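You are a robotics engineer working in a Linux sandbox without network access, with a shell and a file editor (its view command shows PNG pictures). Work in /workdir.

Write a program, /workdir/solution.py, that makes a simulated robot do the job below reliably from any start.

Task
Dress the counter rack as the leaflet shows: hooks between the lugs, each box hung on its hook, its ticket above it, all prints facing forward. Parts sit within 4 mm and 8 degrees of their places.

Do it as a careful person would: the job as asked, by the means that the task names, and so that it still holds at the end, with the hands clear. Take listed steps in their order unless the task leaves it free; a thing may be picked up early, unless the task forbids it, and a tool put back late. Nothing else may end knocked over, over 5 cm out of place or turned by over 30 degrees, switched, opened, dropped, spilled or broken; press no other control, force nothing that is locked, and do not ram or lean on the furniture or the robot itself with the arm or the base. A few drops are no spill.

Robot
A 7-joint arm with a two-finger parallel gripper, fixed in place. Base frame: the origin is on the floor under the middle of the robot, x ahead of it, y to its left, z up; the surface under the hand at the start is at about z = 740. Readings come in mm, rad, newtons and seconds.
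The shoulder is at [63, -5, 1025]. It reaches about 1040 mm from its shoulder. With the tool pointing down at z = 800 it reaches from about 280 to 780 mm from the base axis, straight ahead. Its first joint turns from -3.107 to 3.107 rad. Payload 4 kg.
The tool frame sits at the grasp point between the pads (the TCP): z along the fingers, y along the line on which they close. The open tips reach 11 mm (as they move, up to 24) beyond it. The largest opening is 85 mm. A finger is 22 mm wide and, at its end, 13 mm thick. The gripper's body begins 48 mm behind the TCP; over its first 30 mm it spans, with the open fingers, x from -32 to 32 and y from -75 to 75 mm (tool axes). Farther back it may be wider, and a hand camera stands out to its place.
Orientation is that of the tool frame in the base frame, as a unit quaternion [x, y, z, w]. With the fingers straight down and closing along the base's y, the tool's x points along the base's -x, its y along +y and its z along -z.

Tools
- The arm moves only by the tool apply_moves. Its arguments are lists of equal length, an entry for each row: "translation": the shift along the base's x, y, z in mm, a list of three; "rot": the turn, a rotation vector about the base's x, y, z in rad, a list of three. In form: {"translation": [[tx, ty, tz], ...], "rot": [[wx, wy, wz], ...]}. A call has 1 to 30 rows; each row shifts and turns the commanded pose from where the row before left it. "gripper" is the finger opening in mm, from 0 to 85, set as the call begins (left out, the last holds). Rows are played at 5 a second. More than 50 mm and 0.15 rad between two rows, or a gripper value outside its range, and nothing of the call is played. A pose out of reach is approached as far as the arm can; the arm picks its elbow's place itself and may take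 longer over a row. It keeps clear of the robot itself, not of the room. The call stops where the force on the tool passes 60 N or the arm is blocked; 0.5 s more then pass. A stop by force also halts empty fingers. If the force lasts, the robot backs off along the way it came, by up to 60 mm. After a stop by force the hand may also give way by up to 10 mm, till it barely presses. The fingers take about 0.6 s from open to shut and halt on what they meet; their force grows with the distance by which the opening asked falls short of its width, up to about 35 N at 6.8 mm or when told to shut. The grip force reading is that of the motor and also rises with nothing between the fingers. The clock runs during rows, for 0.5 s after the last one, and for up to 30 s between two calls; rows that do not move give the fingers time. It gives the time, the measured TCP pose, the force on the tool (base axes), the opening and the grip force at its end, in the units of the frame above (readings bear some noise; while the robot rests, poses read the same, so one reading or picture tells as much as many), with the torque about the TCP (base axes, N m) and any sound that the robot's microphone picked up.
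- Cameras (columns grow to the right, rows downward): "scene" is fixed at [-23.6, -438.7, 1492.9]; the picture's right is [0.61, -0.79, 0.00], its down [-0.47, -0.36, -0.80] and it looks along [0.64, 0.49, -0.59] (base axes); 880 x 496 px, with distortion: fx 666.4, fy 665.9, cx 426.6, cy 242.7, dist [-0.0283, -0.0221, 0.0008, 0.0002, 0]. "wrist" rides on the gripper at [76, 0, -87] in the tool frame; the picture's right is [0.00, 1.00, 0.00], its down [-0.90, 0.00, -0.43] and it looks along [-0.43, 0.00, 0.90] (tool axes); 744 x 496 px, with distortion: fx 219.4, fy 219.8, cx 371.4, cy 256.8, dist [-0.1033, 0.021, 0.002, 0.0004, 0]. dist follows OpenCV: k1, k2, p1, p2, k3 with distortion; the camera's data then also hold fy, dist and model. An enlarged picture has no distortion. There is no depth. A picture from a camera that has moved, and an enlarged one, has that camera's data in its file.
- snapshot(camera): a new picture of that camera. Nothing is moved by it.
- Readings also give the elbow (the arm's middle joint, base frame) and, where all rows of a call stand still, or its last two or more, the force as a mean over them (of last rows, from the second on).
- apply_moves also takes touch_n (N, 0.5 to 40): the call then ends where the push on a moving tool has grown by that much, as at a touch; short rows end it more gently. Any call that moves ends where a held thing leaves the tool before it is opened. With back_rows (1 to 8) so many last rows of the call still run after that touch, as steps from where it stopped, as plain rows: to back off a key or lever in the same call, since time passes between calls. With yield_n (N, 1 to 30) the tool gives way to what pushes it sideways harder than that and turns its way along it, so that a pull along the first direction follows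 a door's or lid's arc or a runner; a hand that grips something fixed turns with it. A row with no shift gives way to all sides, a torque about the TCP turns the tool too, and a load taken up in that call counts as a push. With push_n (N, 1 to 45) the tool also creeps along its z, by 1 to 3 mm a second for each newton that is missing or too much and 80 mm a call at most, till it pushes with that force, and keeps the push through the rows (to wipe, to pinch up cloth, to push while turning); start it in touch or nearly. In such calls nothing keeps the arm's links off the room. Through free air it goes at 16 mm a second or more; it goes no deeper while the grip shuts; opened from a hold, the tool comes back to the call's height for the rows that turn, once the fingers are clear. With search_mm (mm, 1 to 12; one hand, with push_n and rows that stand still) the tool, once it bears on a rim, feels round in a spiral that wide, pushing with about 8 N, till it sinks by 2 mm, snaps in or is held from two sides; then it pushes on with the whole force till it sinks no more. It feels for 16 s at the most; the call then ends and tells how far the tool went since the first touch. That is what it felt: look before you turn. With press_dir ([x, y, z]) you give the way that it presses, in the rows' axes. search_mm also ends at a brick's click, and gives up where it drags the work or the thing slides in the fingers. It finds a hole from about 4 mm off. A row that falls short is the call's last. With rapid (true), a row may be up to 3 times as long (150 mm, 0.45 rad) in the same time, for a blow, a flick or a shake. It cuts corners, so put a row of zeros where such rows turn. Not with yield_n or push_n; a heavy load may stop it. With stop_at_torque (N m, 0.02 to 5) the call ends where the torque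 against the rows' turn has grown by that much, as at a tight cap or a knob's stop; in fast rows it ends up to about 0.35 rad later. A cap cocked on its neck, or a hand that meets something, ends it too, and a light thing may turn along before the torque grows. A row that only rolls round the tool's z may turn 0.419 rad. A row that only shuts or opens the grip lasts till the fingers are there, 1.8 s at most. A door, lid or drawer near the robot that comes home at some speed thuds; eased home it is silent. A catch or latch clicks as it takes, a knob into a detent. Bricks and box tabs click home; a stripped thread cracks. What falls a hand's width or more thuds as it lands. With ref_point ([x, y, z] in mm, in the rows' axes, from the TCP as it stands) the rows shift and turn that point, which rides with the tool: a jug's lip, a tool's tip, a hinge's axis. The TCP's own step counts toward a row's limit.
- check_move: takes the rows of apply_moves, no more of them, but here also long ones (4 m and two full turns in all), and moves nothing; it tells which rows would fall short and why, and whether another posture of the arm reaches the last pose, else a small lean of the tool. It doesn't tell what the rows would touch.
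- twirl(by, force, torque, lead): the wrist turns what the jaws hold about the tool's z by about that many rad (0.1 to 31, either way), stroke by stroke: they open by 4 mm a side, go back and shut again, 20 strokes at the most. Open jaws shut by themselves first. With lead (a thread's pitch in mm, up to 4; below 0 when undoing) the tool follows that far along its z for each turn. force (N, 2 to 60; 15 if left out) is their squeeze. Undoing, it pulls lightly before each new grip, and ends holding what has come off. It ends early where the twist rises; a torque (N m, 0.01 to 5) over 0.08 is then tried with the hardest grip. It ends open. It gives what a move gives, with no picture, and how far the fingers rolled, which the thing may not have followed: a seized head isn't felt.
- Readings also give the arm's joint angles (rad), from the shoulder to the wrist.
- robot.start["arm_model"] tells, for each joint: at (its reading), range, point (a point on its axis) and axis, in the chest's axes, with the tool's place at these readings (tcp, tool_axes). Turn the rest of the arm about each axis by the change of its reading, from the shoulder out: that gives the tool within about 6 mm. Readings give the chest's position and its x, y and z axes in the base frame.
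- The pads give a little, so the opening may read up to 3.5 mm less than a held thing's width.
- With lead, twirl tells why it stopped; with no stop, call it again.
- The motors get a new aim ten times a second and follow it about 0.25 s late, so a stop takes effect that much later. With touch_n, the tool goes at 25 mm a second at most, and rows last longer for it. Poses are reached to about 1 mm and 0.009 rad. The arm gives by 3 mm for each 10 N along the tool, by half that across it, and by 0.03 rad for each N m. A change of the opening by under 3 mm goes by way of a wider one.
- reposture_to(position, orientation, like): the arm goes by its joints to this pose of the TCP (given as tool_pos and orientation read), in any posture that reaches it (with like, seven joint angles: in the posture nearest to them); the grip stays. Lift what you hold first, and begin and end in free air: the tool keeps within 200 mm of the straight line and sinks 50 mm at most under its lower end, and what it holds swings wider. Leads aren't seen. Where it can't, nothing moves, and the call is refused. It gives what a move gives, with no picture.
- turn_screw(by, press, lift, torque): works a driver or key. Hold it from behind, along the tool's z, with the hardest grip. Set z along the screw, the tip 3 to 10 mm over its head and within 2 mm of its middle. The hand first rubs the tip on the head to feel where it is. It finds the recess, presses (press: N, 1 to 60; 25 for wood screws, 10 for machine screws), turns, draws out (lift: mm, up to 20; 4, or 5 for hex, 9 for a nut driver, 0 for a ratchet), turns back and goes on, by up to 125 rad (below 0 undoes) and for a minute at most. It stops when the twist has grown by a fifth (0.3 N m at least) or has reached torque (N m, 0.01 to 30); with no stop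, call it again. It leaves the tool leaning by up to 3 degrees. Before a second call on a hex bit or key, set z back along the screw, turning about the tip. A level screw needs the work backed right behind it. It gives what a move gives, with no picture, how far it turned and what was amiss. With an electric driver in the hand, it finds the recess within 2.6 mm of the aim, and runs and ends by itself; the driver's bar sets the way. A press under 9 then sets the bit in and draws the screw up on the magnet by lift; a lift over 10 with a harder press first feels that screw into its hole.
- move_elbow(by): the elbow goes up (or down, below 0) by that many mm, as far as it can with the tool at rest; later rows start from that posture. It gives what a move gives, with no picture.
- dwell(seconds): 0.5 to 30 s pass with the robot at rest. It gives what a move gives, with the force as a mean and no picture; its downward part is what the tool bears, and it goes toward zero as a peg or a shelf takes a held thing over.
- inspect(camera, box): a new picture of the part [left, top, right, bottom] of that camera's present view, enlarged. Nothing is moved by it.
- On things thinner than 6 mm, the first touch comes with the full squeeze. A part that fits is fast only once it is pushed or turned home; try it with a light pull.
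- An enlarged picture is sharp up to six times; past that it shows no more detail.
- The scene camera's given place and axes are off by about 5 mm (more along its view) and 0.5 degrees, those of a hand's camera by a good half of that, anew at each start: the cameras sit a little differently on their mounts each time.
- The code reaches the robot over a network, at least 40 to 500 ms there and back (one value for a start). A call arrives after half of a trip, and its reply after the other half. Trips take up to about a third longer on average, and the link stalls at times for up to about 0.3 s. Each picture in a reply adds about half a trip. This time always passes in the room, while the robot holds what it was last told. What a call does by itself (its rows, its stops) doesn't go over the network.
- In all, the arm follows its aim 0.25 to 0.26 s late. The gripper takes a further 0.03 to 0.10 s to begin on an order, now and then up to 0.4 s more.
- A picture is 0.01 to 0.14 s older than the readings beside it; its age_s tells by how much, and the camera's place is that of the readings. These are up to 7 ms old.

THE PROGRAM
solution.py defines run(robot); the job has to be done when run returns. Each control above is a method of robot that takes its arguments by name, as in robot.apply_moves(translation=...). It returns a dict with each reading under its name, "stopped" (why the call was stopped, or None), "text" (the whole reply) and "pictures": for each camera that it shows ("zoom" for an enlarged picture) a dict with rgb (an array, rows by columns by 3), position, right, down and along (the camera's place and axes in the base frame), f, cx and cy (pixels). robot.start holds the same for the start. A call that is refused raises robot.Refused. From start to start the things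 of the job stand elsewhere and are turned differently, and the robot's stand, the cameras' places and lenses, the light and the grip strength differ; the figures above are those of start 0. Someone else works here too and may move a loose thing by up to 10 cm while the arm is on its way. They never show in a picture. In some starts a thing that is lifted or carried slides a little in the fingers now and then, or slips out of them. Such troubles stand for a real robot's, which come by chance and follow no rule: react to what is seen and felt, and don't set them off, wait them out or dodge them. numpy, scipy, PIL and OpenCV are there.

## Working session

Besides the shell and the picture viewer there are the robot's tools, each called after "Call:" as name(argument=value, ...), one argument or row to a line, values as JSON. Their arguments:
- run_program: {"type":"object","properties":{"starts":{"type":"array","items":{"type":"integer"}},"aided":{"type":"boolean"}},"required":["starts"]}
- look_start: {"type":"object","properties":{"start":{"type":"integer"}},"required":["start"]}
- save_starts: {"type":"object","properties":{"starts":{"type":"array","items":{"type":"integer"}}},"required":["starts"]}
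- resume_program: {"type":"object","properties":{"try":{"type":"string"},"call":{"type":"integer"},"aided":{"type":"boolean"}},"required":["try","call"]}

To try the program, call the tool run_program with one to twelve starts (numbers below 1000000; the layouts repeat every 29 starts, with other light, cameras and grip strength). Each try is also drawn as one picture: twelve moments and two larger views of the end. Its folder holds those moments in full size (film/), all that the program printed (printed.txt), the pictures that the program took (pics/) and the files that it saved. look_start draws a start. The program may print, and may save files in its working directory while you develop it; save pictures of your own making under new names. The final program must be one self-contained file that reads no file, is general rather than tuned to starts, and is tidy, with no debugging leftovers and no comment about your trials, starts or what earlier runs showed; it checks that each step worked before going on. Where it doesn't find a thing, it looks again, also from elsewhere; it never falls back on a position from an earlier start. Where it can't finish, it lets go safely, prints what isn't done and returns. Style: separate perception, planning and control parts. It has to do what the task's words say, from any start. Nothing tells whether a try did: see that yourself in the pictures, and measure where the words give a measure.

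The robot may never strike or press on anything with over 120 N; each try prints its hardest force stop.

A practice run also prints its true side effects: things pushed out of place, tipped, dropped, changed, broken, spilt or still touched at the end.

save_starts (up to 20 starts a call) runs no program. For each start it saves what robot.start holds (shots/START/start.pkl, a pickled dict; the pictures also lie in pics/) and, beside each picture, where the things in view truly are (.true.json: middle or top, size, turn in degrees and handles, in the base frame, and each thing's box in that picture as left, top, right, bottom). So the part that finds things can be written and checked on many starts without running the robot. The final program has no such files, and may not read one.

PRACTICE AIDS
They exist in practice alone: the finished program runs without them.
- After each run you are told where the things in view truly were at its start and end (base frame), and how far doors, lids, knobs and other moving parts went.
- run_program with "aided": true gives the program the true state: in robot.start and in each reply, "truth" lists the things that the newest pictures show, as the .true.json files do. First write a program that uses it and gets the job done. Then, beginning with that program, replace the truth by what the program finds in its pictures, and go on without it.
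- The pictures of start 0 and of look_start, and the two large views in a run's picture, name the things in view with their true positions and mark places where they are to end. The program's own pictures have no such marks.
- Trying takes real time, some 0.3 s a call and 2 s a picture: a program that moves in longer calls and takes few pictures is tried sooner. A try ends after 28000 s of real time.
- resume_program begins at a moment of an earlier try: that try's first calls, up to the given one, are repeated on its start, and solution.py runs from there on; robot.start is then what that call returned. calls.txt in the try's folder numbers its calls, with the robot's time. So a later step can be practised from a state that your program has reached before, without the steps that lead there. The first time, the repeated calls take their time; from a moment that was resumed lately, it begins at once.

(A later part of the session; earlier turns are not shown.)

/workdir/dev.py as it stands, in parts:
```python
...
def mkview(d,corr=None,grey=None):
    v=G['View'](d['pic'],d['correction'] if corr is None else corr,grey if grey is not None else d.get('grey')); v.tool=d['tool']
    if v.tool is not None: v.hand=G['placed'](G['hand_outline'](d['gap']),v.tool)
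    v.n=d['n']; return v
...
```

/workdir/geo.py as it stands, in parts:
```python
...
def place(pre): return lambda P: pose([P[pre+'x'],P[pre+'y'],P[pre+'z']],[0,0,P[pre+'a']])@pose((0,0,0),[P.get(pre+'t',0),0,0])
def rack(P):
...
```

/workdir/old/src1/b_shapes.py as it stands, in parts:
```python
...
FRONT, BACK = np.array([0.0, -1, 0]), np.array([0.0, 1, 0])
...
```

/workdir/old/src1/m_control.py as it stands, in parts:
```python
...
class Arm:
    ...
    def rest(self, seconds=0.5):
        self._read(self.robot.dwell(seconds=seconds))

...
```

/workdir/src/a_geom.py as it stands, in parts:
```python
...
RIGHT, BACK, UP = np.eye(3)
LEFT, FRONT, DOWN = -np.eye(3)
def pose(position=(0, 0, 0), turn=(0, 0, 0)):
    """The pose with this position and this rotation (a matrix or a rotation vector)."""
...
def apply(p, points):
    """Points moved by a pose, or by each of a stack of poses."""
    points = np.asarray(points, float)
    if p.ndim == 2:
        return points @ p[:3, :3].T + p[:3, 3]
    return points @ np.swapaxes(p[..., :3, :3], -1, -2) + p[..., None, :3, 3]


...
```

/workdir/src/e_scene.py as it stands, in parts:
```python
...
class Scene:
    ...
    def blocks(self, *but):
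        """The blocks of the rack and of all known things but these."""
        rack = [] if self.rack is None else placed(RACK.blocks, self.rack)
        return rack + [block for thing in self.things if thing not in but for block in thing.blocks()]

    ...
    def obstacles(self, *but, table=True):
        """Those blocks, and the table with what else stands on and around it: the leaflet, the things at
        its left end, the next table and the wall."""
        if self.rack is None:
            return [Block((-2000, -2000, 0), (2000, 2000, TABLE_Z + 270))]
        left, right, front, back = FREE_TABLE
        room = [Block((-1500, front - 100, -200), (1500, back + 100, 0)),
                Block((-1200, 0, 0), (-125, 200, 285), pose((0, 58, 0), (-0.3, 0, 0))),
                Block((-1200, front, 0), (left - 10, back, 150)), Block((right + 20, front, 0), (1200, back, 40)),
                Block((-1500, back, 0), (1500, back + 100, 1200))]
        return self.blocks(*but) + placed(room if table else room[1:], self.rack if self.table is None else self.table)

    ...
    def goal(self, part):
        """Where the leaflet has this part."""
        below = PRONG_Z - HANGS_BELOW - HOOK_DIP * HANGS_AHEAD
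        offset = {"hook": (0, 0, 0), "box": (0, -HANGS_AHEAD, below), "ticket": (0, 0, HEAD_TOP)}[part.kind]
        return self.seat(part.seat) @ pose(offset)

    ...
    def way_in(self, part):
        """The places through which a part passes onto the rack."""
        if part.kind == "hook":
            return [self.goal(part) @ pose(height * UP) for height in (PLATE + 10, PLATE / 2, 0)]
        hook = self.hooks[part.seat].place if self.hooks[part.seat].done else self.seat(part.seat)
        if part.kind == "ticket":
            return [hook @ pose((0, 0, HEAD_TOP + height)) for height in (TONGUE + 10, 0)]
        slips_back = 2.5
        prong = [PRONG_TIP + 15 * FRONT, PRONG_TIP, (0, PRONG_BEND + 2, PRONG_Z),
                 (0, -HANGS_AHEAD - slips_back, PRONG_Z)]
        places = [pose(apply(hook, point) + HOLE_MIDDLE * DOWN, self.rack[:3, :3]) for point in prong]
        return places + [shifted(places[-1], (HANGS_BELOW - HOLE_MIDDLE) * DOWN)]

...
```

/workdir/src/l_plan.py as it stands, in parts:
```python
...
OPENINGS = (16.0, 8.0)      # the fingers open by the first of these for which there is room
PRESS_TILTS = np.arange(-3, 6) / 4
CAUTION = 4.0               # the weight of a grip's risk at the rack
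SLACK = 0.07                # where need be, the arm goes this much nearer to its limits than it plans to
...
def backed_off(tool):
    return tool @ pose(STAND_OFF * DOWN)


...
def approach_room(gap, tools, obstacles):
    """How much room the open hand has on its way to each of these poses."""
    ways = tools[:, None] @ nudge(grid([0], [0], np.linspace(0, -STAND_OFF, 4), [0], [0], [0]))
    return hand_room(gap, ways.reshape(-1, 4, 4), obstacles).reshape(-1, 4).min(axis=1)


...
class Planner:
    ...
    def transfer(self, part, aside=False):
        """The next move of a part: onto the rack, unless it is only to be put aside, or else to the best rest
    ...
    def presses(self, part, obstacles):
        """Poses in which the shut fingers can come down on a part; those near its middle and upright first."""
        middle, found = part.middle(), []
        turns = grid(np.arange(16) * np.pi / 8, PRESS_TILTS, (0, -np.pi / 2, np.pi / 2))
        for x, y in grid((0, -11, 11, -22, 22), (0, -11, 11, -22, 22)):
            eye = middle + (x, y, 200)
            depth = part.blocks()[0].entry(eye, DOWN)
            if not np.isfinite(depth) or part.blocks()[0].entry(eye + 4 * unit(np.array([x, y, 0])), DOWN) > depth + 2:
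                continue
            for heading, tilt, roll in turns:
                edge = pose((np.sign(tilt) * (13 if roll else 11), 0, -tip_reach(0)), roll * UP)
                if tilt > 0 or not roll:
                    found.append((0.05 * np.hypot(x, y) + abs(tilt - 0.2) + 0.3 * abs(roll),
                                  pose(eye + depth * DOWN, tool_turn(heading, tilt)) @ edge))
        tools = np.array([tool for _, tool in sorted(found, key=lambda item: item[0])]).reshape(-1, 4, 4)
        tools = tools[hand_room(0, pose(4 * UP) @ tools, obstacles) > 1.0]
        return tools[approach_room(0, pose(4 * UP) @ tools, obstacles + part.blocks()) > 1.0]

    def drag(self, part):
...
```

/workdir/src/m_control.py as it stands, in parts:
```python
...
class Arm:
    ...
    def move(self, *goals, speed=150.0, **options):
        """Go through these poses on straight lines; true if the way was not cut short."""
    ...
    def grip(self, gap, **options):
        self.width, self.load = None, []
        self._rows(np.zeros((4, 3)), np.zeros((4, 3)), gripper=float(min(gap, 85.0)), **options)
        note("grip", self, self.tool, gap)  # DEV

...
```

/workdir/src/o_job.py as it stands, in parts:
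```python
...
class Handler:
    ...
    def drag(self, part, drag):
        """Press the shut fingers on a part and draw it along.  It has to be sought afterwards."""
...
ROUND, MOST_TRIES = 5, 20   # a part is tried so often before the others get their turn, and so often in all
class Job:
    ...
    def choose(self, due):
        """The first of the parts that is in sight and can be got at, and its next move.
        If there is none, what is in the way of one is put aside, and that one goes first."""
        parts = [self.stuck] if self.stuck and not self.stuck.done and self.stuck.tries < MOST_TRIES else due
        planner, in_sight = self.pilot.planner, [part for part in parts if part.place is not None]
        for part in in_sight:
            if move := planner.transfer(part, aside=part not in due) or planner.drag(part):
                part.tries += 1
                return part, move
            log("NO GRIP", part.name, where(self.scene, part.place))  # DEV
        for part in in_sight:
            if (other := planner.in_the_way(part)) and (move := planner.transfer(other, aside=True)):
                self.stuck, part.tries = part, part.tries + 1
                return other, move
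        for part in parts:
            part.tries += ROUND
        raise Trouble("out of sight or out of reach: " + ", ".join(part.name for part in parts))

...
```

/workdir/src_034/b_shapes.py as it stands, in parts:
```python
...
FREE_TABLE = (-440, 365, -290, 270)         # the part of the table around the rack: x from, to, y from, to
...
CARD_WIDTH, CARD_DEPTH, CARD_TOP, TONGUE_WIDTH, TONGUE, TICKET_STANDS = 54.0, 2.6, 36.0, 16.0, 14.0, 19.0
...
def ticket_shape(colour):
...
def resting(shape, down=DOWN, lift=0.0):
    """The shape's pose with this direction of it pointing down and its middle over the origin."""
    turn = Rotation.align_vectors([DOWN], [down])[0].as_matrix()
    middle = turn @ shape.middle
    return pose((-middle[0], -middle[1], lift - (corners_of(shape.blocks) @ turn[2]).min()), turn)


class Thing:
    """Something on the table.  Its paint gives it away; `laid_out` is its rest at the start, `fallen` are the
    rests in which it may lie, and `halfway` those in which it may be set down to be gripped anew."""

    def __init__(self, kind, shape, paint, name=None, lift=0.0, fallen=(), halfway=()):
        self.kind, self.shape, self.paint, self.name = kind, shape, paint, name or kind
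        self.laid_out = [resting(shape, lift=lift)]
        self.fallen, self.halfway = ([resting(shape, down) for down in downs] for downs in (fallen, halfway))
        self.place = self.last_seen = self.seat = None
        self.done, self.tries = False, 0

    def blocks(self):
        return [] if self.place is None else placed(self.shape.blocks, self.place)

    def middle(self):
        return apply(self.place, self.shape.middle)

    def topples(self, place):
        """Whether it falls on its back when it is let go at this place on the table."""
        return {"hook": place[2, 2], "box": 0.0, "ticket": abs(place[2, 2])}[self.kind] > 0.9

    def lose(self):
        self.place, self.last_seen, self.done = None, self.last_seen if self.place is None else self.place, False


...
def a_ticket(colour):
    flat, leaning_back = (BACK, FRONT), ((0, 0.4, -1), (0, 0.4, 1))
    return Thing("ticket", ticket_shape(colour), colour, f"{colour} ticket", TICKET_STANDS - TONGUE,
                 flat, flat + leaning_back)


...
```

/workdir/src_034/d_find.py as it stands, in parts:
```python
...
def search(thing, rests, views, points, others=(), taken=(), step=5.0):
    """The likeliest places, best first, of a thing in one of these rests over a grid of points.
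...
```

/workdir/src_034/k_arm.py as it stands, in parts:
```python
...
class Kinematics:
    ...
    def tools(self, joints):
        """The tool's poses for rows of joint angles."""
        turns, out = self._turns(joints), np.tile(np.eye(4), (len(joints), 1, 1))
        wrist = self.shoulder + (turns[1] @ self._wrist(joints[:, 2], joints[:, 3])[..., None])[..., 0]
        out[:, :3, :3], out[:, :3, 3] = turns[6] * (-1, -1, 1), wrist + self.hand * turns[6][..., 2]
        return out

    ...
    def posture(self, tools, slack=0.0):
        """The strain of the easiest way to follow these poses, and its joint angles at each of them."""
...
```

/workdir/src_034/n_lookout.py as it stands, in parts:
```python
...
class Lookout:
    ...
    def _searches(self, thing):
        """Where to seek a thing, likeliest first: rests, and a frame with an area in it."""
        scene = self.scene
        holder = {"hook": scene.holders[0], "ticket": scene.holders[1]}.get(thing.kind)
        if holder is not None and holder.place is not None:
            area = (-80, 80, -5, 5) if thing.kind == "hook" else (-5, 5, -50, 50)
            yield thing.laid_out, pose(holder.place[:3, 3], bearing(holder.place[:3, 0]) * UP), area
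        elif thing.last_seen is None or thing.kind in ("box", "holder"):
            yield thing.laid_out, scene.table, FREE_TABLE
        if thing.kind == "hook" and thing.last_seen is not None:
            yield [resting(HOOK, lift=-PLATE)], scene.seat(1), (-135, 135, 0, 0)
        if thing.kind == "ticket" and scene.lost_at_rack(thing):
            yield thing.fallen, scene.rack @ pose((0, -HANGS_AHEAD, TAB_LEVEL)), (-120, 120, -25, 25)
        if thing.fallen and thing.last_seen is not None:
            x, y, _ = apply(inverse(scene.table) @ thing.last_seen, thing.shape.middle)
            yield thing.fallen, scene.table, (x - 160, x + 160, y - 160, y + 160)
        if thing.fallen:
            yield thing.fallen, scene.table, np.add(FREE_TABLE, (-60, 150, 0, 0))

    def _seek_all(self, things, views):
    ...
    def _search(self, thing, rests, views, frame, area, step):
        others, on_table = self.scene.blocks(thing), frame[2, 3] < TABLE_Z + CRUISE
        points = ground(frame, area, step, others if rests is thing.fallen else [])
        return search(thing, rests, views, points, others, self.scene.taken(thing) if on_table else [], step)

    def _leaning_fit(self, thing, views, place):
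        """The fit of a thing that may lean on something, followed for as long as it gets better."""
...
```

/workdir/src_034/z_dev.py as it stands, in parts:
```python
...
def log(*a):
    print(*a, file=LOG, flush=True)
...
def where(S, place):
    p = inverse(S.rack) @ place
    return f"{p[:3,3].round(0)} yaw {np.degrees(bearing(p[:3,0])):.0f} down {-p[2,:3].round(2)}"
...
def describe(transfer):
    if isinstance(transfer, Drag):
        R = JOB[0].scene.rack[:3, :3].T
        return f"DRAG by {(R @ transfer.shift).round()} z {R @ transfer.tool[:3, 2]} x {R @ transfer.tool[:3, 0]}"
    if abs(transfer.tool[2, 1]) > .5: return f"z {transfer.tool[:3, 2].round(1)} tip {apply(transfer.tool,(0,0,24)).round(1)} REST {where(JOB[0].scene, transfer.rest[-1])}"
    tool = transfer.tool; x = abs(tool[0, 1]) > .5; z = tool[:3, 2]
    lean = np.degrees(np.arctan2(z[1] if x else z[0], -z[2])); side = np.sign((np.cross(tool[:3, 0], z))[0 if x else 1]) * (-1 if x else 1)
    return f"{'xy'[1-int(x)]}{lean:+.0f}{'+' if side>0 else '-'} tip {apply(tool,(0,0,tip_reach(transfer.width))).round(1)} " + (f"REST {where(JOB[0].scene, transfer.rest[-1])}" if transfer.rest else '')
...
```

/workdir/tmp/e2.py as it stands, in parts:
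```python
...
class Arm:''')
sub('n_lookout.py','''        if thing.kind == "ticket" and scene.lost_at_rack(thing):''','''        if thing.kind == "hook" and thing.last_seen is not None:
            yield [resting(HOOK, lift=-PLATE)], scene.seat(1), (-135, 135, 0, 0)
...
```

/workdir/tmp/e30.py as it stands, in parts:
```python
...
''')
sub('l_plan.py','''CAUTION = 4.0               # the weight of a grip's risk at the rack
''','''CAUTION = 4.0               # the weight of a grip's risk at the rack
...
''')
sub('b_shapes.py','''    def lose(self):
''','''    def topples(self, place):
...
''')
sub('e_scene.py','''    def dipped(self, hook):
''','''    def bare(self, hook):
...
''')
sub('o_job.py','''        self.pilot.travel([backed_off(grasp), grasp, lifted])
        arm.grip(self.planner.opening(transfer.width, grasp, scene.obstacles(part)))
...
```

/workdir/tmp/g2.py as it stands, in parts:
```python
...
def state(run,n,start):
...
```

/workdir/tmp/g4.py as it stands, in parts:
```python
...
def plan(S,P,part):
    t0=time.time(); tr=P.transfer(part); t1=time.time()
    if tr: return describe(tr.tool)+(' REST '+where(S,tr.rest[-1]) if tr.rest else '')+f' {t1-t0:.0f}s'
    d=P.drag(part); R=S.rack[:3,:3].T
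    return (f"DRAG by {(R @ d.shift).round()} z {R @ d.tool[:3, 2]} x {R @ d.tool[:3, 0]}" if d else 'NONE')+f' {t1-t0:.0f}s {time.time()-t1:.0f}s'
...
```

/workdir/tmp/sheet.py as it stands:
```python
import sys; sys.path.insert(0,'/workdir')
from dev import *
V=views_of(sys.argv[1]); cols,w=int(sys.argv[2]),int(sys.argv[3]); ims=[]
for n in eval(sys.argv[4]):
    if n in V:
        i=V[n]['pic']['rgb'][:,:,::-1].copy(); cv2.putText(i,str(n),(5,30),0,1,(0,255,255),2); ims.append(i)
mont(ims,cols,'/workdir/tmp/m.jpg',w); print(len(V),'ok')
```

```bash
cd /workdir; python3 tmp/sheet.py 036_start52 3 520 "[76,77,78,79,80,81]" ; sed -n '565,576p' runs/036_start52/log.txt | cut -c1-170; sed -n '433,565p' runs/036_start52/log.txt | grep "SEEK\|holder" | cut -c1-330; cp tmp/m.jpg tmp/m1.jpg; sed -n '1429,1677p' runs/036_start52/log.txt | grep "SEEK\|picture" | cut -c1-200 | head -30
```

```text
256 ok
PART blue ticket [295. -17.  19.] yaw 2 down [-0.01  0.01 -1.  ] x+11+ tip [ 0.   7.  15.8] 
      swing t=1263.7 at [ 205.5 -108.6  222. ] miss [-0.3 -0.1 -0.2] 0.004 F [1. 0. 0.] gap 84.6 [-0.49  0.5   0.03  1.64 -0.7   0.97  1.29] off 0.03 
      swing t=1267.2 at [295.1 -26.7 168. ] miss [ 0.1 -0.2 -0.1] 0.007 F [ 0.7 -0.3 -0.1] gap 84.6 [-0.35  0.77  0.01  1.18 -0.09  1.03  0.43] off 0.01 
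      grip t=1269.1 at [294.8 -26.8 167.9] miss [0. 0. 0.] 0.000 F [-1.  -0.3  0.5] gap 70.2 70.0 
      move t=1270.5 at [295.1 -26.7 122.9] miss [ 0.1 -0.2 -0.2] 0.007 F [ 0.3 -0.7  0.5] gap 70.2  
      picture 89 f=1299 real 1710
    fit blue ticket pics [89] score 0.60 sup 0.59 moved [-2.1 -5.5  0.1] [ 1.6 -0.1  0.4] 
      move t=1274.7 at [292.2 -31.4 105.2] miss [-0.4  0.8  1.9] 0.005 F [0.6 0.2 0.7] gap 70.2  
      move t=1277.5 at [293.9 -23.4  72.5] miss [-3.  -1.1 18.1] 0.003 F [-0.4  0.   1.6] gap 70.2 {'touch_n': 4.0} stopped in row 9: the force on the tool changed by as 
      move t=1279.5 at [293.9 -39.2 140.6] miss [-1.   0.2 -0.3] 0.005 F [-0.7  0.   0.1] gap 70.2  
TROUBLE something is in the way of the blue ticket
      move t=1280.9 at [294.5 -38.1 171.1] miss [ 1.1 -0.6  0.5] 0.003 F [-0.8 -0.5 -0.1] gap 70.2  
    fit hook holder pics [69, 70, 71, 72] score 0.89 sup 0.91 moved [-0.  -0.2  0. ] [-0.  -0.  -0.2] 
    fit ticket holder pics [68, 69, 70] score 0.88 sup 0.96 moved [-0.1 -0.3 -0. ] [-0.2 -0.1 -0.1] 
SEEK blue ticket False [(0.29, '[271. -34.  19.] yaw -10 down [ 0. -0. -1.]'), (0.28, '[271. -33.  19.] yaw 169 down [-0.    0.02 -1.  ]'), (0.22, '[278. -21.  19.] yaw 19 down [-0.   -0.01 -1.  ]')]
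SEEK blue ticket True []
SEEK blue ticket True [(0.27, '[128.  36.   0.] yaw -0 down [-0.08 -1.   -0.  ]'), (0.18, '[155.  23.   1.] yaw -89 down [-0.03 -1.   -0.03]'), (0.07, '[74. 10. 15.] yaw 87 down [-0.06  0.99  0.12]'), (0.06, '[35. 12. 11.] yaw 90 down [-0.07 -1.   -0.03]')]
SEEK blue ticket True [(0.66, '[ 494. -201.    4.] yaw -8 down [ 0.14 -0.98 -0.14]'), (0.64, '[ 499. -187.    3.] yaw 179 down [-0.14 -0.99 -0.07]'), (0.62, '[ 491. -236.   -0.] yaw 171 down [-0.1  -0.99 -0.11]'), (0.59, '[ 511. -195.    0.] yaw -97 down [ 0.11 -0.96 -0.26]')]
SEEK blue ticket False [(0.65, '[293. -17.  19.] yaw 2 down [-0.01  0.   -1.  ]'), (0.58, '[290. -17.  19.] yaw -178 down [-0.02  0.   -1.  ]'), (0.47, '[272. -34.  19.] yaw 172 down [ 0.02  0.02 -1.  ]'), (0.32, '[280. -20.  19.] yaw 14 down [-0.02 -0.02 -1.  ]')]
      picture 212 f=474 real 3939
      picture 213 f=476 real 3943
      picture 214 f=474 real 3948
      picture 215 f=474 real 3952
      picture 216 f=474 real 3957
      picture 217 f=754 real 3980
SEEK blue ticket False [(0.2, '[285. -12.  19.] yaw 26 down [ 0.01 -0.   -1.  ]'), (0.16, '[278. -12.  19.] yaw -134 down [ 0.  0. -1.]'), (0.15, '[285. -13.  19.] yaw -155 down [-0. -0. -1.]'), (0.13
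SEEK blue ticket True [(0.44, '[305. -16.  41.] yaw 61 down [0.46 0.75 0.47]'), (0.4, '[306.  -5.  20.] yaw 77 down [0.52 0.83 0.21]'), (0.14, '[274.  -7.  17.] yaw 60 down [ 0.09 -0.98 -0.2 ]'), (0.1
      picture 218 f=1268 real 4022
      picture 219 f=1257 real 4034
SEEK blue ticket True [(0.65, '[ 493. -200.    7.] yaw -6 down [ 0.17 -0.98 -0.06]'), (0.64, '[ 498. -186.    4.] yaw 179 down [-0.14 -0.99 -0.05]'), (0.61, '[ 508. -195.    5.] yaw -97 down [ 0.11 -0
      picture 220 f=1272 real 4100
      picture 221 f=1268 real 4111
      picture 222 f=1269 real 4144
      picture 223 f=1259 real 4157
      picture 224 f=1268 real 4199
      picture 225 f=1270 real 4210
      picture 226 f=474 real 4244
      picture 227 f=474 real 4248
      picture 228 f=472 real 4253
      picture 229 f=476 real 4257
      picture 230 f=476 real 4261
SEEK blue ticket False [(0.41, '[276. -14.  19.] yaw 172 down [-0.01  0.03 -1.  ]'), (0.38, '[281. -16.  19.] yaw -3 down [ 0.01 -0.02 -1.  ]'), (0.21, '[284. -23.  19.] yaw -160 down [-0.01 -0.   -1.
SEEK blue ticket True [(0.14, '[139. -22.   2.] yaw 163 down [0.01 0.99 0.1 ]')]
SEEK blue ticket True [(0.23, '[-17. -64.   8.] yaw -60 down [ 0.07  0.99 -0.07]')]
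      picture 231 f=586 real 4313
      picture 232 f=445 real 4317
      picture 233 f=399 real 4321
      picture 234 f=394 real 4324
      picture 235 f=444 real 4341
```

View /workdir/tmp/m1.jpg

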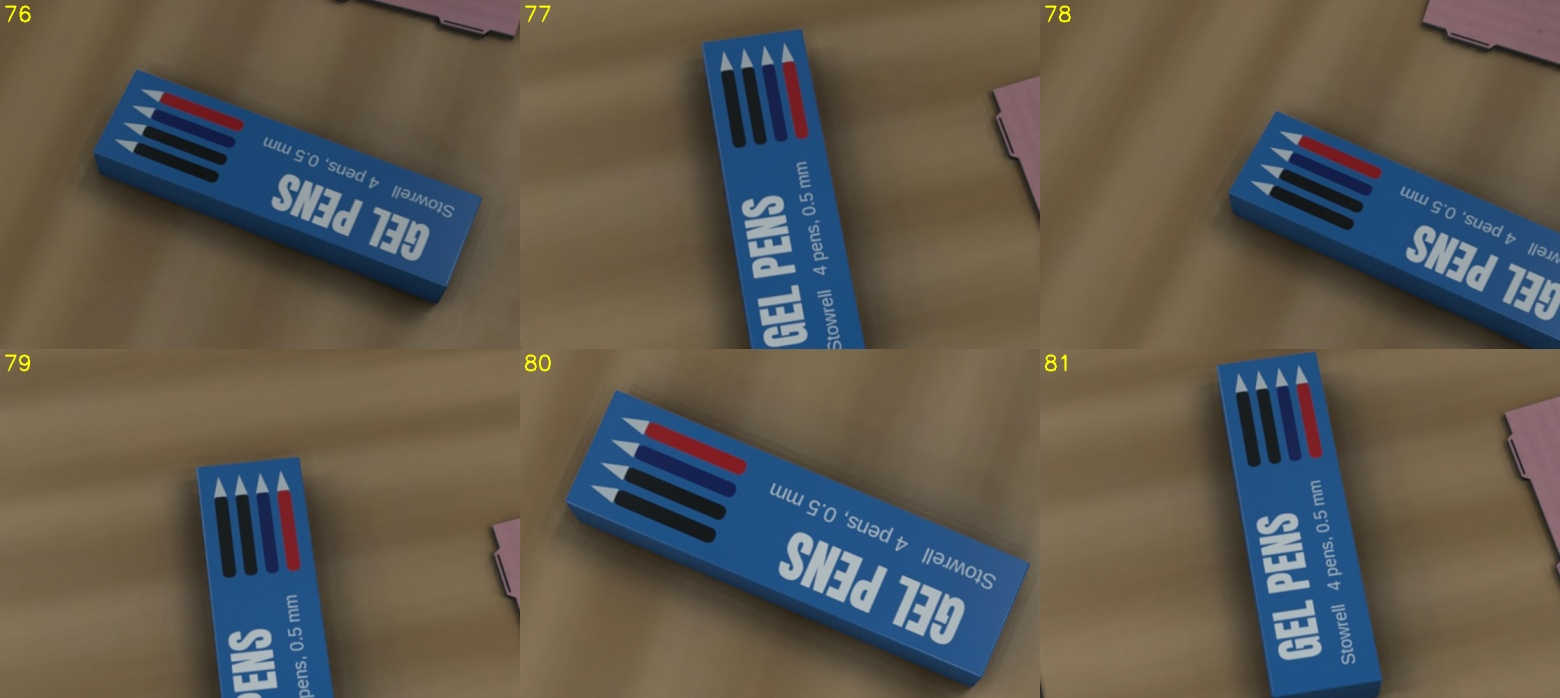

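```bash
cd /workdir; python3 tmp/sheet.py 036_start52 3 520 "[73,89,218,219,217,83]"
```

```text
256 ok
```

View /workdir/tmp/m.jpg

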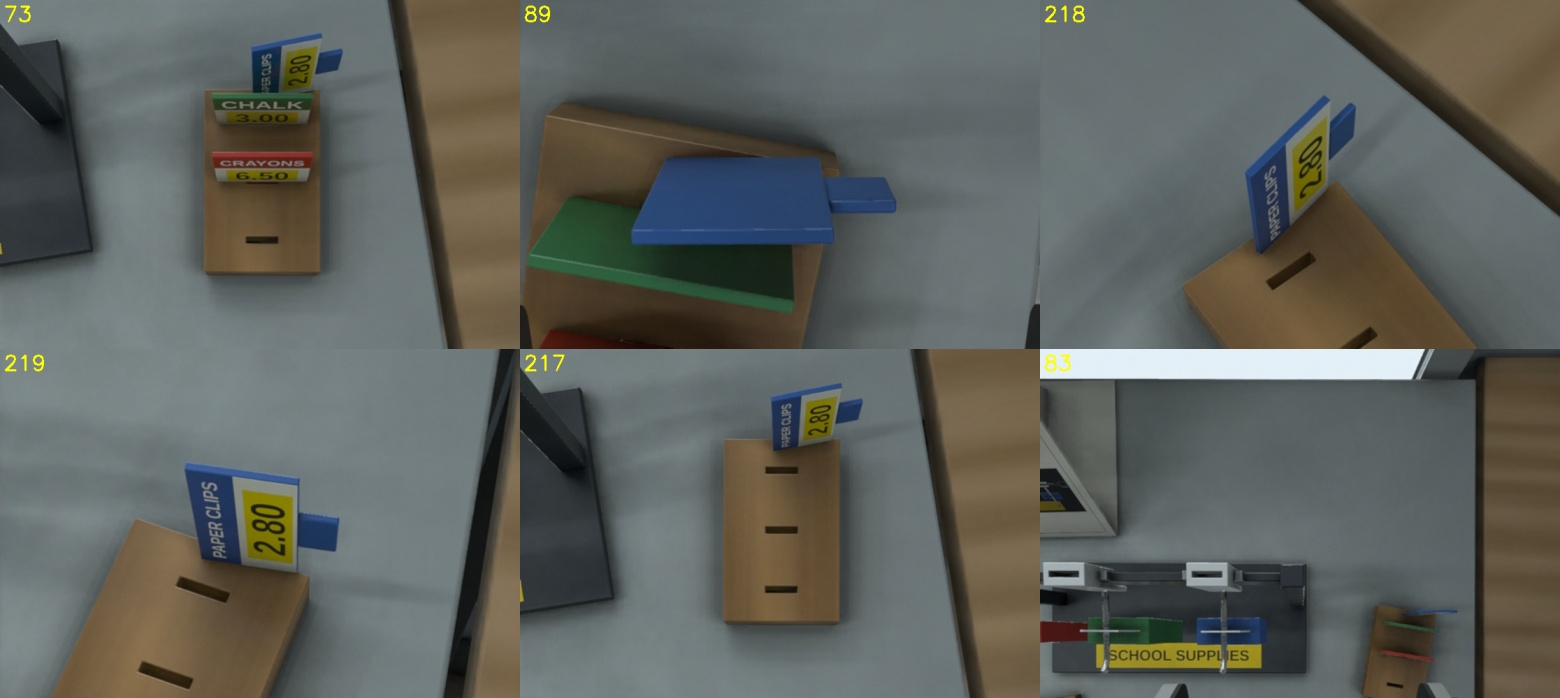

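```bash
cd /workdir; python3 - <<'E'
import glob,re,numpy as np
rows=[]
for d in sorted(glob.glob('runs/03[01456]_*')):
    L=open(d+'/log.txt').read().split('\n'); cur=None; seq={}
    for l in L:
        if l.startswith('PART'):
            cur=' '.join(l.split()[1:3]); first=True; grip=re.search(r'\] ([xy][+-]\d+)',l); grip=grip and grip.group(1)
        m=re.match(r'  JUDGE (\w+ box) ([\d.]+) misfit ([\d.]+) \[(.*?)\]',l)
        if m:
            v=[float(x) for x in m.group(4).split()]
            if m.group(1)==cur and first: seq.setdefault(m.group(1),[]).append((grip,v[1])); first=False
            else: seq.setdefault(m.group(1),[]).append(v[1])
    print(d[5:],{k[0]:v for k,v in seq.items()})
E
sed -n '/^PART green box \[  23/,/^PART green box \[ -0/p' runs/036_start51/log.txt | cut -c1-150 | tail -32
```

```text
030_start3 {'g': [('x+11', -0.1), 0.9], 'b': [('x+23', -2.7), -2.1, -1.9], 'r': [('x+11', -0.2), 1.2]}
030_start37 {'g': [('x+23', -1.1), -0.4], 'r': [('x+23', 0.3), 0.9], 'b': [('x+11', -1.6), -0.5]}
030_start42 {'g': [('x+11', -0.1), 0.9], 'b': [('x+11', -0.2), 0.8], 'r': [('x+11', -1.0), 0.9]}
030_start6 {'g': [('x+23', 0.3), 1.3], 'b': [('x+11', -0.3), 1.3], 'r': [('x+23', -0.2), 0.7]}
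031_start47 {'g': [('x+11', -1.0), -0.3], 'b': [('x+11', -0.4), 0.4], 'r': [('x+23', 1.2), 2.0]}
031_start48 {'b': [('x+11', -0.5), 1.1], 'g': [('x+23', 0.1), 1.5], 'r': [('x+23', 0.5), 1.5]}
031_start49 {'r': [('x+23', -1.1), 0.2], 'g': [('x+11', -1.6), 0.4], 'b': [('x+23', -1.5), -0.1]}
031_start66 {'g': [('x+23', -0.6), 0.0], 'r': [('x+45', -1.3), -1.8], 'b': [('x+11', 0.3), 1.8]}
034_start50 {'r': [('x+23', -1.1), -0.2], 'g': [('x+23', -2.5), -1.3, -1.4], 'b': [('x+23', 0.3), 1.9]}
034_start53 {'r': [('x+11', -2.1), -1.1], 'b': [('x+11', -1.6), -0.1], 'g': [('x+11', -2.7), -1.6]}
034_start57 {'g': [('x+23', -1.5), -1.0], 'b': [('x+11', -0.9), 0.3], 'r': [('x+23', -0.7), 0.2]}
034_start95 {'g': [('x+23', -1.6), -0.8], 'r': [('x+23', -0.7), 0.1], 'b': [('x+11', -1.4), -0.4]}
035_start58 {'b': [('x+11', 0.2), 1.3], 'g': [('x+23', -1.6), -1.0], 'r': [('x+23', -1.8), -0.9]}
035_start60 {'r': [('x+11', -1.0), 0.8], 'g': [('x+11', -0.7), 0.7], 'b': [('x+11', -3.1), -3.8, ('x+23', -2.6), -1.6, -1.6]}
035_start67 {'b': [('x+11', -0.9), 0.2], 'g': [('x+23', 0.1), 0.8], 'r': [('x+11', -1.7), -0.2]}
035_start72 {'r': [('x+11', -2.2), -0.6], 'g': [('x+23', -2.4), -1.3, -1.4], 'b': [('x+23', -0.7), 0.0]}
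036_start51 {'g': [('x+23', -3.2), -2.7, ('x+23', -3.2), -2.5, ('x+23', -3.0), -1.9, -2.4], 'r': [('x+11', -1.7), -0.5], 'b': [('x+23', -1.6), -1.0]}
036_start52 {'r': [('x+23', -1.9), -1.4], 'b': [('x+23', -1.9), -1.2], 'g': [('x+23', -1.5), -1.1]}
036_start54 {'g': [('x+23', -0.1), 0.6], 'r': [('x+11', 0.0), 1.7], 'b': [('x+11', -2.0), -1.3]}
036_start55 {'g': [('x+11', -0.5), 0.7], 'r': [('x+11', -0.2), 1.7], 'b': [('x+23', -1.0), 0.3]}
      swing t=417.2 at [  -0.7 -105.3  259.5] miss [-0.2  0.  -0.2] 0.003 F [ 0.1  0.9 -0.8] gap 49.0 [ 0.33  0.36 -0.01  1.64  0.18  0.79 -0.46] off 
      picture 31 f=395 real 700
  RACK again 0.84 0.95 [-0.2  0.5  0. ] [0. 0. 0.] 
      move t=423.5 at [ -2.4 -84.6 139.3] miss [2.1 1.8 1. ] 0.004 F [-0.1  1.  -0.2] gap 49.0  
      picture 32 f=269 real 710
    held green box pics [32] score 0.76 sup 0.90 moved [-0.7  0.5  0.8] [ 0.1 -0.2 -0.2] 
    fit middle hook pics [32] score 0.70 sup 0.91 moved [-0.4 -0.5 -0.1] [-0.8  0.3  0.1] 
      move t=428.2 at [ -0.4 -88.4 138.1] miss [-0.4 -0.6 -0.5] 0.008 F [-0.1 -0.3 -0.5] gap 49.0  
      move t=429.4 at [ -0.8 -88.2 137.6] miss [-0.2 -0.2 -1. ] 0.002 F [-0.3 -1.  -0.5] gap 49.0  
      move t=430.6 at [ -0.8 -88.4 138.4] miss [-0.4 -0.2 -0.2] 0.002 F [ 0.1  0.5 -1. ] gap 49.0  
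      move t=434.0 at [ -0.6 -43.4 134.1] miss [ 0.6 -0.4 -0.2] 0.002 F [-0.9  0.4 -0.1] gap 49.0 {'touch_n': 4.0} 
      move t=435.9 at [ -0.7 -44.6 127.3] miss [-0.6 -0.3  0. ] 0.006 F [ 0.   0.6 -0.7] gap 49.0 {'touch_n': 4.0} 
      grip t=437.9 at [ -0.7 -44.6 127.4] miss [0. 0. 0.] 0.000 F [-0.4 -0.3 -0.4] gap 65.8 66.0 
      move t=440.1 at [  0.1 -72.4 191.8] miss [-1.7 -0.8 -0.5] 0.000 F [-0.3 -0.2 -0.3] gap 65.8  
      picture 33 f=1298 real 731
    fit green box pics [33] score 0.87 sup 0.86 moved [-0.2  0.3 -0. ] [-1.6  0.2 -0.3] 
  JUDGE green box 0.87 misfit 1.25 [-0.9 -3.2 -0.5] [-1.4 -0.1 -0. ]
      move t=444.5 at [ -0.6 -71.8 207.4] miss [0.7 0.6 0.5] 0.000 F [ 0.1 -0.4 -0.6] gap 65.8  
      swing t=448.4 at [ -31.7 -166.1  178.1] miss [-0.   0.4 -0.4] 0.001 F [-0.3 -0.1  0.1] gap 65.8 [ 0.67  0.51  0.    1.77  0.68  0.88 -1.39] off 
      swing t=452.3 at [ -86.3 -194.   225.4] miss [ 0.2  0.3 -0.5] 0.005 F [-0.3  0.6 -0.8] gap 65.8 [ 1.03  0.53  0.01  1.91  1.16  1.08 -2.32] off 
      picture 34 f=1135 real 743
      move t=456.3 at [ -86.5 -195.3  269.6] miss [-1.5  0.3 -0.8] 0.003 F [0.5 0.5 1. ] gap 65.8  
      swing t=461.8 at [  71.5 -297.8  180.5] miss [-0.3  0.  -0.5] 0.004 F [ 0.   0.4 -0.3] gap 65.8 [ 0.5   0.39 -0.01  1.9   0.35  1.11 -0.78] off 
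      swing t=467.0 at [  42.7 -304.4  196.3] miss [-0.1  0.  -0.1] 0.004 F [ 0.5  0.2 -0.2] gap 65.8 [-0.03  0.32 -0.03  1.94 -0.39  1.08  0.63] off 
      swing t=472.3 at [ 134.7 -154.7  315.5] miss [ 0.3  0.3 -0.4] 0.005 F [ 0.  -0.7  0.5] gap 65.8 [-0.55  0.26 -0.03  1.98 -1.15  1.05  2.06] off 
      move t=474.2 at [ 135.1 -157.   226.2] miss [-2.1 -0.1  0.3] 0.004 F [-0.8 -0.8 -0.4] gap 65.8  
      picture 35 f=1080 real 761
    fit green box pics [34, 35] score 0.71 sup 0.82 moved [ 0.4  0.7 -0.4] [-0.7  0.3 -0.6] 
   tint green box 34 -1 0.57 1.0 0.98
   tint green box 35 -1 0.42 1.0 0.57
  JUDGE green box 0.71 misfit 0.98 [-0.3 -2.7 -0.9] [-0.6  0.1 -0.3]
PART green box [ -0. -39. 139.] yaw -0 down [ 0.    0.01 -1.  ] x+23+ tip [  0.    3.8 -31.2] 
```

```bash
cd /workdir; cat > tmp/e1.py <<'E'
from tmp.ed import *
sub('e_scene.py','slips_back = 2.5','slips_back = 2.1')
sub('b_shapes.py','''    """Something on the table.  Its paint gives it away; `laid_out` is its rest at the start, `fallen` are the
    rests in which it may lie, and `halfway` those in which it may be set down to be gripped anew."""

    def __init__(self, kind, shape, paint, name=None, lift=0.0, fallen=(), halfway=()):
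        self.kind, self.shape, self.paint, self.name = kind, shape, paint, name or kind
        self.laid_out = [resting(shape, lift=lift)]
        self.fallen, self.halfway = ([resting(shape, down) for down in downs] for downs in (fallen, halfway))
''','''    """Something on the table.  Its paint gives it away; `laid_out` is its rest at the start, `fallen` are the
    rests in which it may lie, `on_edge` those in which it may have landed by chance or lean on something,
    and `halfway` those in which it may be set down to be gripped anew."""

    def __init__(self, kind, shape, paint, name=None, lift=0.0, fallen=(), halfway=(), on_edge=()):
        self.kind, self.shape, self.paint, self.name = kind, shape, paint, name or kind
        self.laid_out = [resting(shape, lift=lift)]
        self.fallen, self.halfway, self.on_edge = ([resting(shape, down) for down in downs]
                                                   for downs in (fallen, halfway, on_edge))
''')
sub('b_shapes.py','''                 flat, flat + leaning_back)''','''                 flat, flat + leaning_back, (LEFT, RIGHT, UP, DOWN))''')
sub('n_lookout.py','''        if thing.fallen:
            yield thing.fallen, scene.table, np.add(FREE_TABLE, (-60, 150, 0, 0))
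''','''        left, right, front, back = FREE_TABLE
        for rests, xs in ((thing.fallen, (left - 60, right + 20)), (thing.on_edge, (left, right)),
                          (thing.fallen, (right + 20, right + 150))):
            if rests:
                yield rests, scene.table, (*xs, front, back)
''')
sub('n_lookout.py','''others if rests is thing.fallen else [])''','''others if rests is thing.fallen or rests is thing.on_edge else [])''')
sub('l_plan.py','PRESS_TILTS, (0,','np.arange(-6, 12) / 8, (0,')
sub('l_plan.py','''PRESS_TILTS = np.arange(-3, 6) / 4
''','')
sub('l_plan.py','''        return tools[approach_room(0, pose(4 * UP) @ tools, obstacles + part.blocks()) > 1.0]
''','''        tools = tools[approach_room(0, pose(4 * UP) @ tools, obstacles + part.blocks()) > 1.0]
        return tools[[self.kinematics.posture([backed_off(tool), tool])[0] < 2 for tool in tools]]
''')
E
python3 -m tmp.e1; python3 build.py; cat > tmp/h10.py <<'E'
from tmp.g4 import *
S,L,V,P=state('036_start52',73,23); part=S.tickets[2]; part.last_seen=S.goal(part)
grey=V[73]['grey']
views=[mkview(V[n]) for n in range(68,74)]
for rests,frame,area in list(L._searches(part))[-3:-1]:
    t0=time.time(); fits=L._search(part,rests,views,frame,area,5.0)
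    print(len(rests),area,[(round(float(f.score),2),where(S,f.place)) for f in fits],round(time.time()-t0),flush=True)
close=[mkview(V[n]) for n in (218,219)]
S2=S.tickets[0].place,S.tickets[1].place; S.tickets[0].place=S.tickets[1].place=None
mid=apply(fits[0].place,part.shape.middle)
f2=L._search(part,part.on_edge,close,pose([*mid[:2],740]),(-24,24,-24,24),4.0)
print([(round(float(f.score),2),where(S,f.place)) for f in f2])
f=max([L._leaning_fit(part,close,p) for p in [fits[0].place]+[f.place for f in f2[:3]]],key=lambda f:f.worth+f.score)
print('best',f.score,f.support,where(S,f.place),apply(f.place,(0,0,11)))
part.place=f.place
print(plan(S,P,part))
S.tickets[0].place,S.tickets[1].place=S2
print(plan(S,P,part))
E
python3 -m tmp.h10 2>&1 | grep -v "^    blue" | cut -c1-420
```

```text
2211 lines
2 (-500, 385, -290, 270) [(0.13, '[304. -21.   1.] yaw -12 down [-0.03  1.   -0.01]')] 17
4 (-440, 365, -290, 270) [(0.76, '[304. -18.  49.] yaw -97 down [-1.   -0.08  0.01]'), (0.54, '[304. -17.  46.] yaw 72 down [1.   0.07 0.02]'), (0.41, '[295. -16.  35.] yaw -177 down [-0.01  0.06 -1.  ]'), (0.39, '[284. -14.  33.] yaw 64 down [ 0.93 -0.33 -0.18]')] 20
[(0.86, '[303. -18.  44.] yaw -32 down [-1.   -0.   -0.01]'), (0.65, '[303. -18.  44.] yaw 84 down [1.   0.01 0.  ]'), (0.45, '[267. -19.  44.] yaw -127 down [-1.    0.01 -0.01]'), (0.43, '[281. -19.  44.] yaw 88 down [ 0.99 -0.17  0.01]')]
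best 0.8507387943799493 0.8316831683168316 [303. -18.  45.] yaw -126 down [-1. -0.  0.] [ 673.14 -195.96  785.22]
DRAG by [  -0. -170.    0.] z [ 0.    0.25 -0.97] x [0.   0.97 0.25] 78s 6s
DRAG by [-31. 116.   0.] z [ 0.    0.25 -0.97] x [0.   0.97 0.25] 1s 6s
```

```bash
cd /workdir; cat > tmp/e1.py <<'E'
from tmp.ed import *
sub('b_shapes.py','''    flat, leaning_back = (BACK, FRONT), ((0, 0.4, -1), (0, 0.4, 1))
    return Thing("ticket", ticket_shape(colour), colour, f"{colour} ticket", TICKET_STANDS - TONGUE,
                 flat, flat + leaning_back, (LEFT, RIGHT, UP, DOWN))''','''    flat, edges = [BACK, FRONT], [DOWN, UP, LEFT, RIGHT]
    leaning_back = [edge + 0.4 * BACK for edge in edges]
    return Thing("ticket", ticket_shape(colour), colour, f"{colour} ticket", TICKET_STANDS - TONGUE,
                 flat, flat + leaning_back, edges)''')
sub('b_shapes.py','''        return {"hook": place[2, 2], "box": 0.0, "ticket": abs(place[2, 2])}[self.kind] > 0.9
''','''        return {"hook": place[2, 2] > 0.9, "box": False, "ticket": abs(place[2, 1]) < 0.45}[self.kind]
''')
sub('b_shapes.py','''Whether it falls on its back when it is let go at this place on the table.''','''Whether it falls over when it is let go at this place on the table.''')
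sub('o_job.py','''            if move := planner.transfer(part, aside=part not in due) or planner.drag(part):
''','''            may_drag = part.kind != "ticket" or not part.topples(part.place) or part.tries >= ROUND
            if move := planner.transfer(part, aside=part not in due) or may_drag and planner.drag(part):
''')
sub('o_job.py','''        """The first of the parts that is in sight and can be got at, and its next move.
        If there is none, what is in the way of one is put aside, and that one goes first."""''','''        """The first of the parts that is in sight and can be got at, and its next move.  If there is none, what is
        in the way of one is put aside, and that one goes first.  A ticket on edge is dragged only as a last resort."""''')
E
python3 -m tmp.e1; python3 build.py; cat > tmp/h11.py <<'E'
from tmp.g4 import *
S,L,V,P=state('036_start52',73,23); part=S.tickets[2]
part.place=S.rack@pose((303,-18,45),np.radians(19)*UP)@pose(turn=-np.pi/2*BACK); print(where(S,part.place),apply(part.place,(0,0,11)))
for t in S.tickets[:2]: t.place=S.goal(t); t.done=True
t0=time.time(); tr=P.transfer(part); print(describe(tr.tool),apply(tr.tool,(0,0,24)),where(S,tr.rest[-1]),(tr.rest[-1]@tr.tool)[:3,2],time.time()-t0)
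E
python3 -m tmp.h11; cat tmp/x7a.py
```

```text
2213 lines
[303. -18.  45.] yaw 19 down [-1. -0. -0.] [ 670.1  -196.87  784.96]
y-68- [ 0.  0. 20.] [  17. -193.   26.] yaw 113 down [-0.93  0.37 -0.  ] [-0.16 -0.49 -0.86] 108.48702955245972
def setup(layout):
    global grips_on
    if layout == 8:
        plain = grips_on
        grips_on = lambda kind, shape: [g for g in plain(kind, shape) if kind != 'ticket' or g.width < 5]
    if layout == 3:
        STOP[0] = 'box'
        SCRIPT.update({'left hook': [(-70, 0, 205)], 'middle hook': [(-165, -20, 90, 0, 0, 40)], 'right hook': [(40, -30, 245)]})
    if layout == 5:
        SCRIPT.update({'red ticket': [(-60, -150, 60, -60, 0, 0)], 'blue ticket': [(45, -12, 240)]}); FORCE.add('red ticket')
    if layout == 6:
        STOP[0] = 'ticket'
        SCRIPT.update({'red box': [(-45, -90, 130, -35, 0, 0)]}); FORCE.add('red box')
```

```bash
cd /workdir && python3 build.py final && wc solution.py && awk 'length>120 {print FILENAME": "FNR": "length}' solution.py; grep -n "DEV\|log(\|note(\|truth" solution.py | head; python3 -m pyflakes solution.py 2>&1 | head; cat build.py
```

```text
2121 lines
  2121  13898 114036 solution.py
514:        image = np.log(self.blurred(sigma) + 15)
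1082:            costs = 0.5 * abs(lean - favourite) + 0.5 * np.log(600 / areas[good]) + 0.02 * np.abs(shifts[good, 0])
python3.13: No module named pyflakes
import glob,sys,re
final='final' in sys.argv
src=''.join(open(f).read() for f in sorted(glob.glob('/workdir/src/[a-y]_*.py')))
if final: src=''.join(l for l in src.splitlines(True) if not l.rstrip().endswith('# DEV'))
else:
    src+=open('/workdir/src/z_dev.py').read()
    for a in sys.argv[1:]: src+='\n'+open(a).read()
compile(src,'solution.py','exec'); open('/workdir/solution.py','w').write(src); print(len(src.splitlines()),'lines')
```

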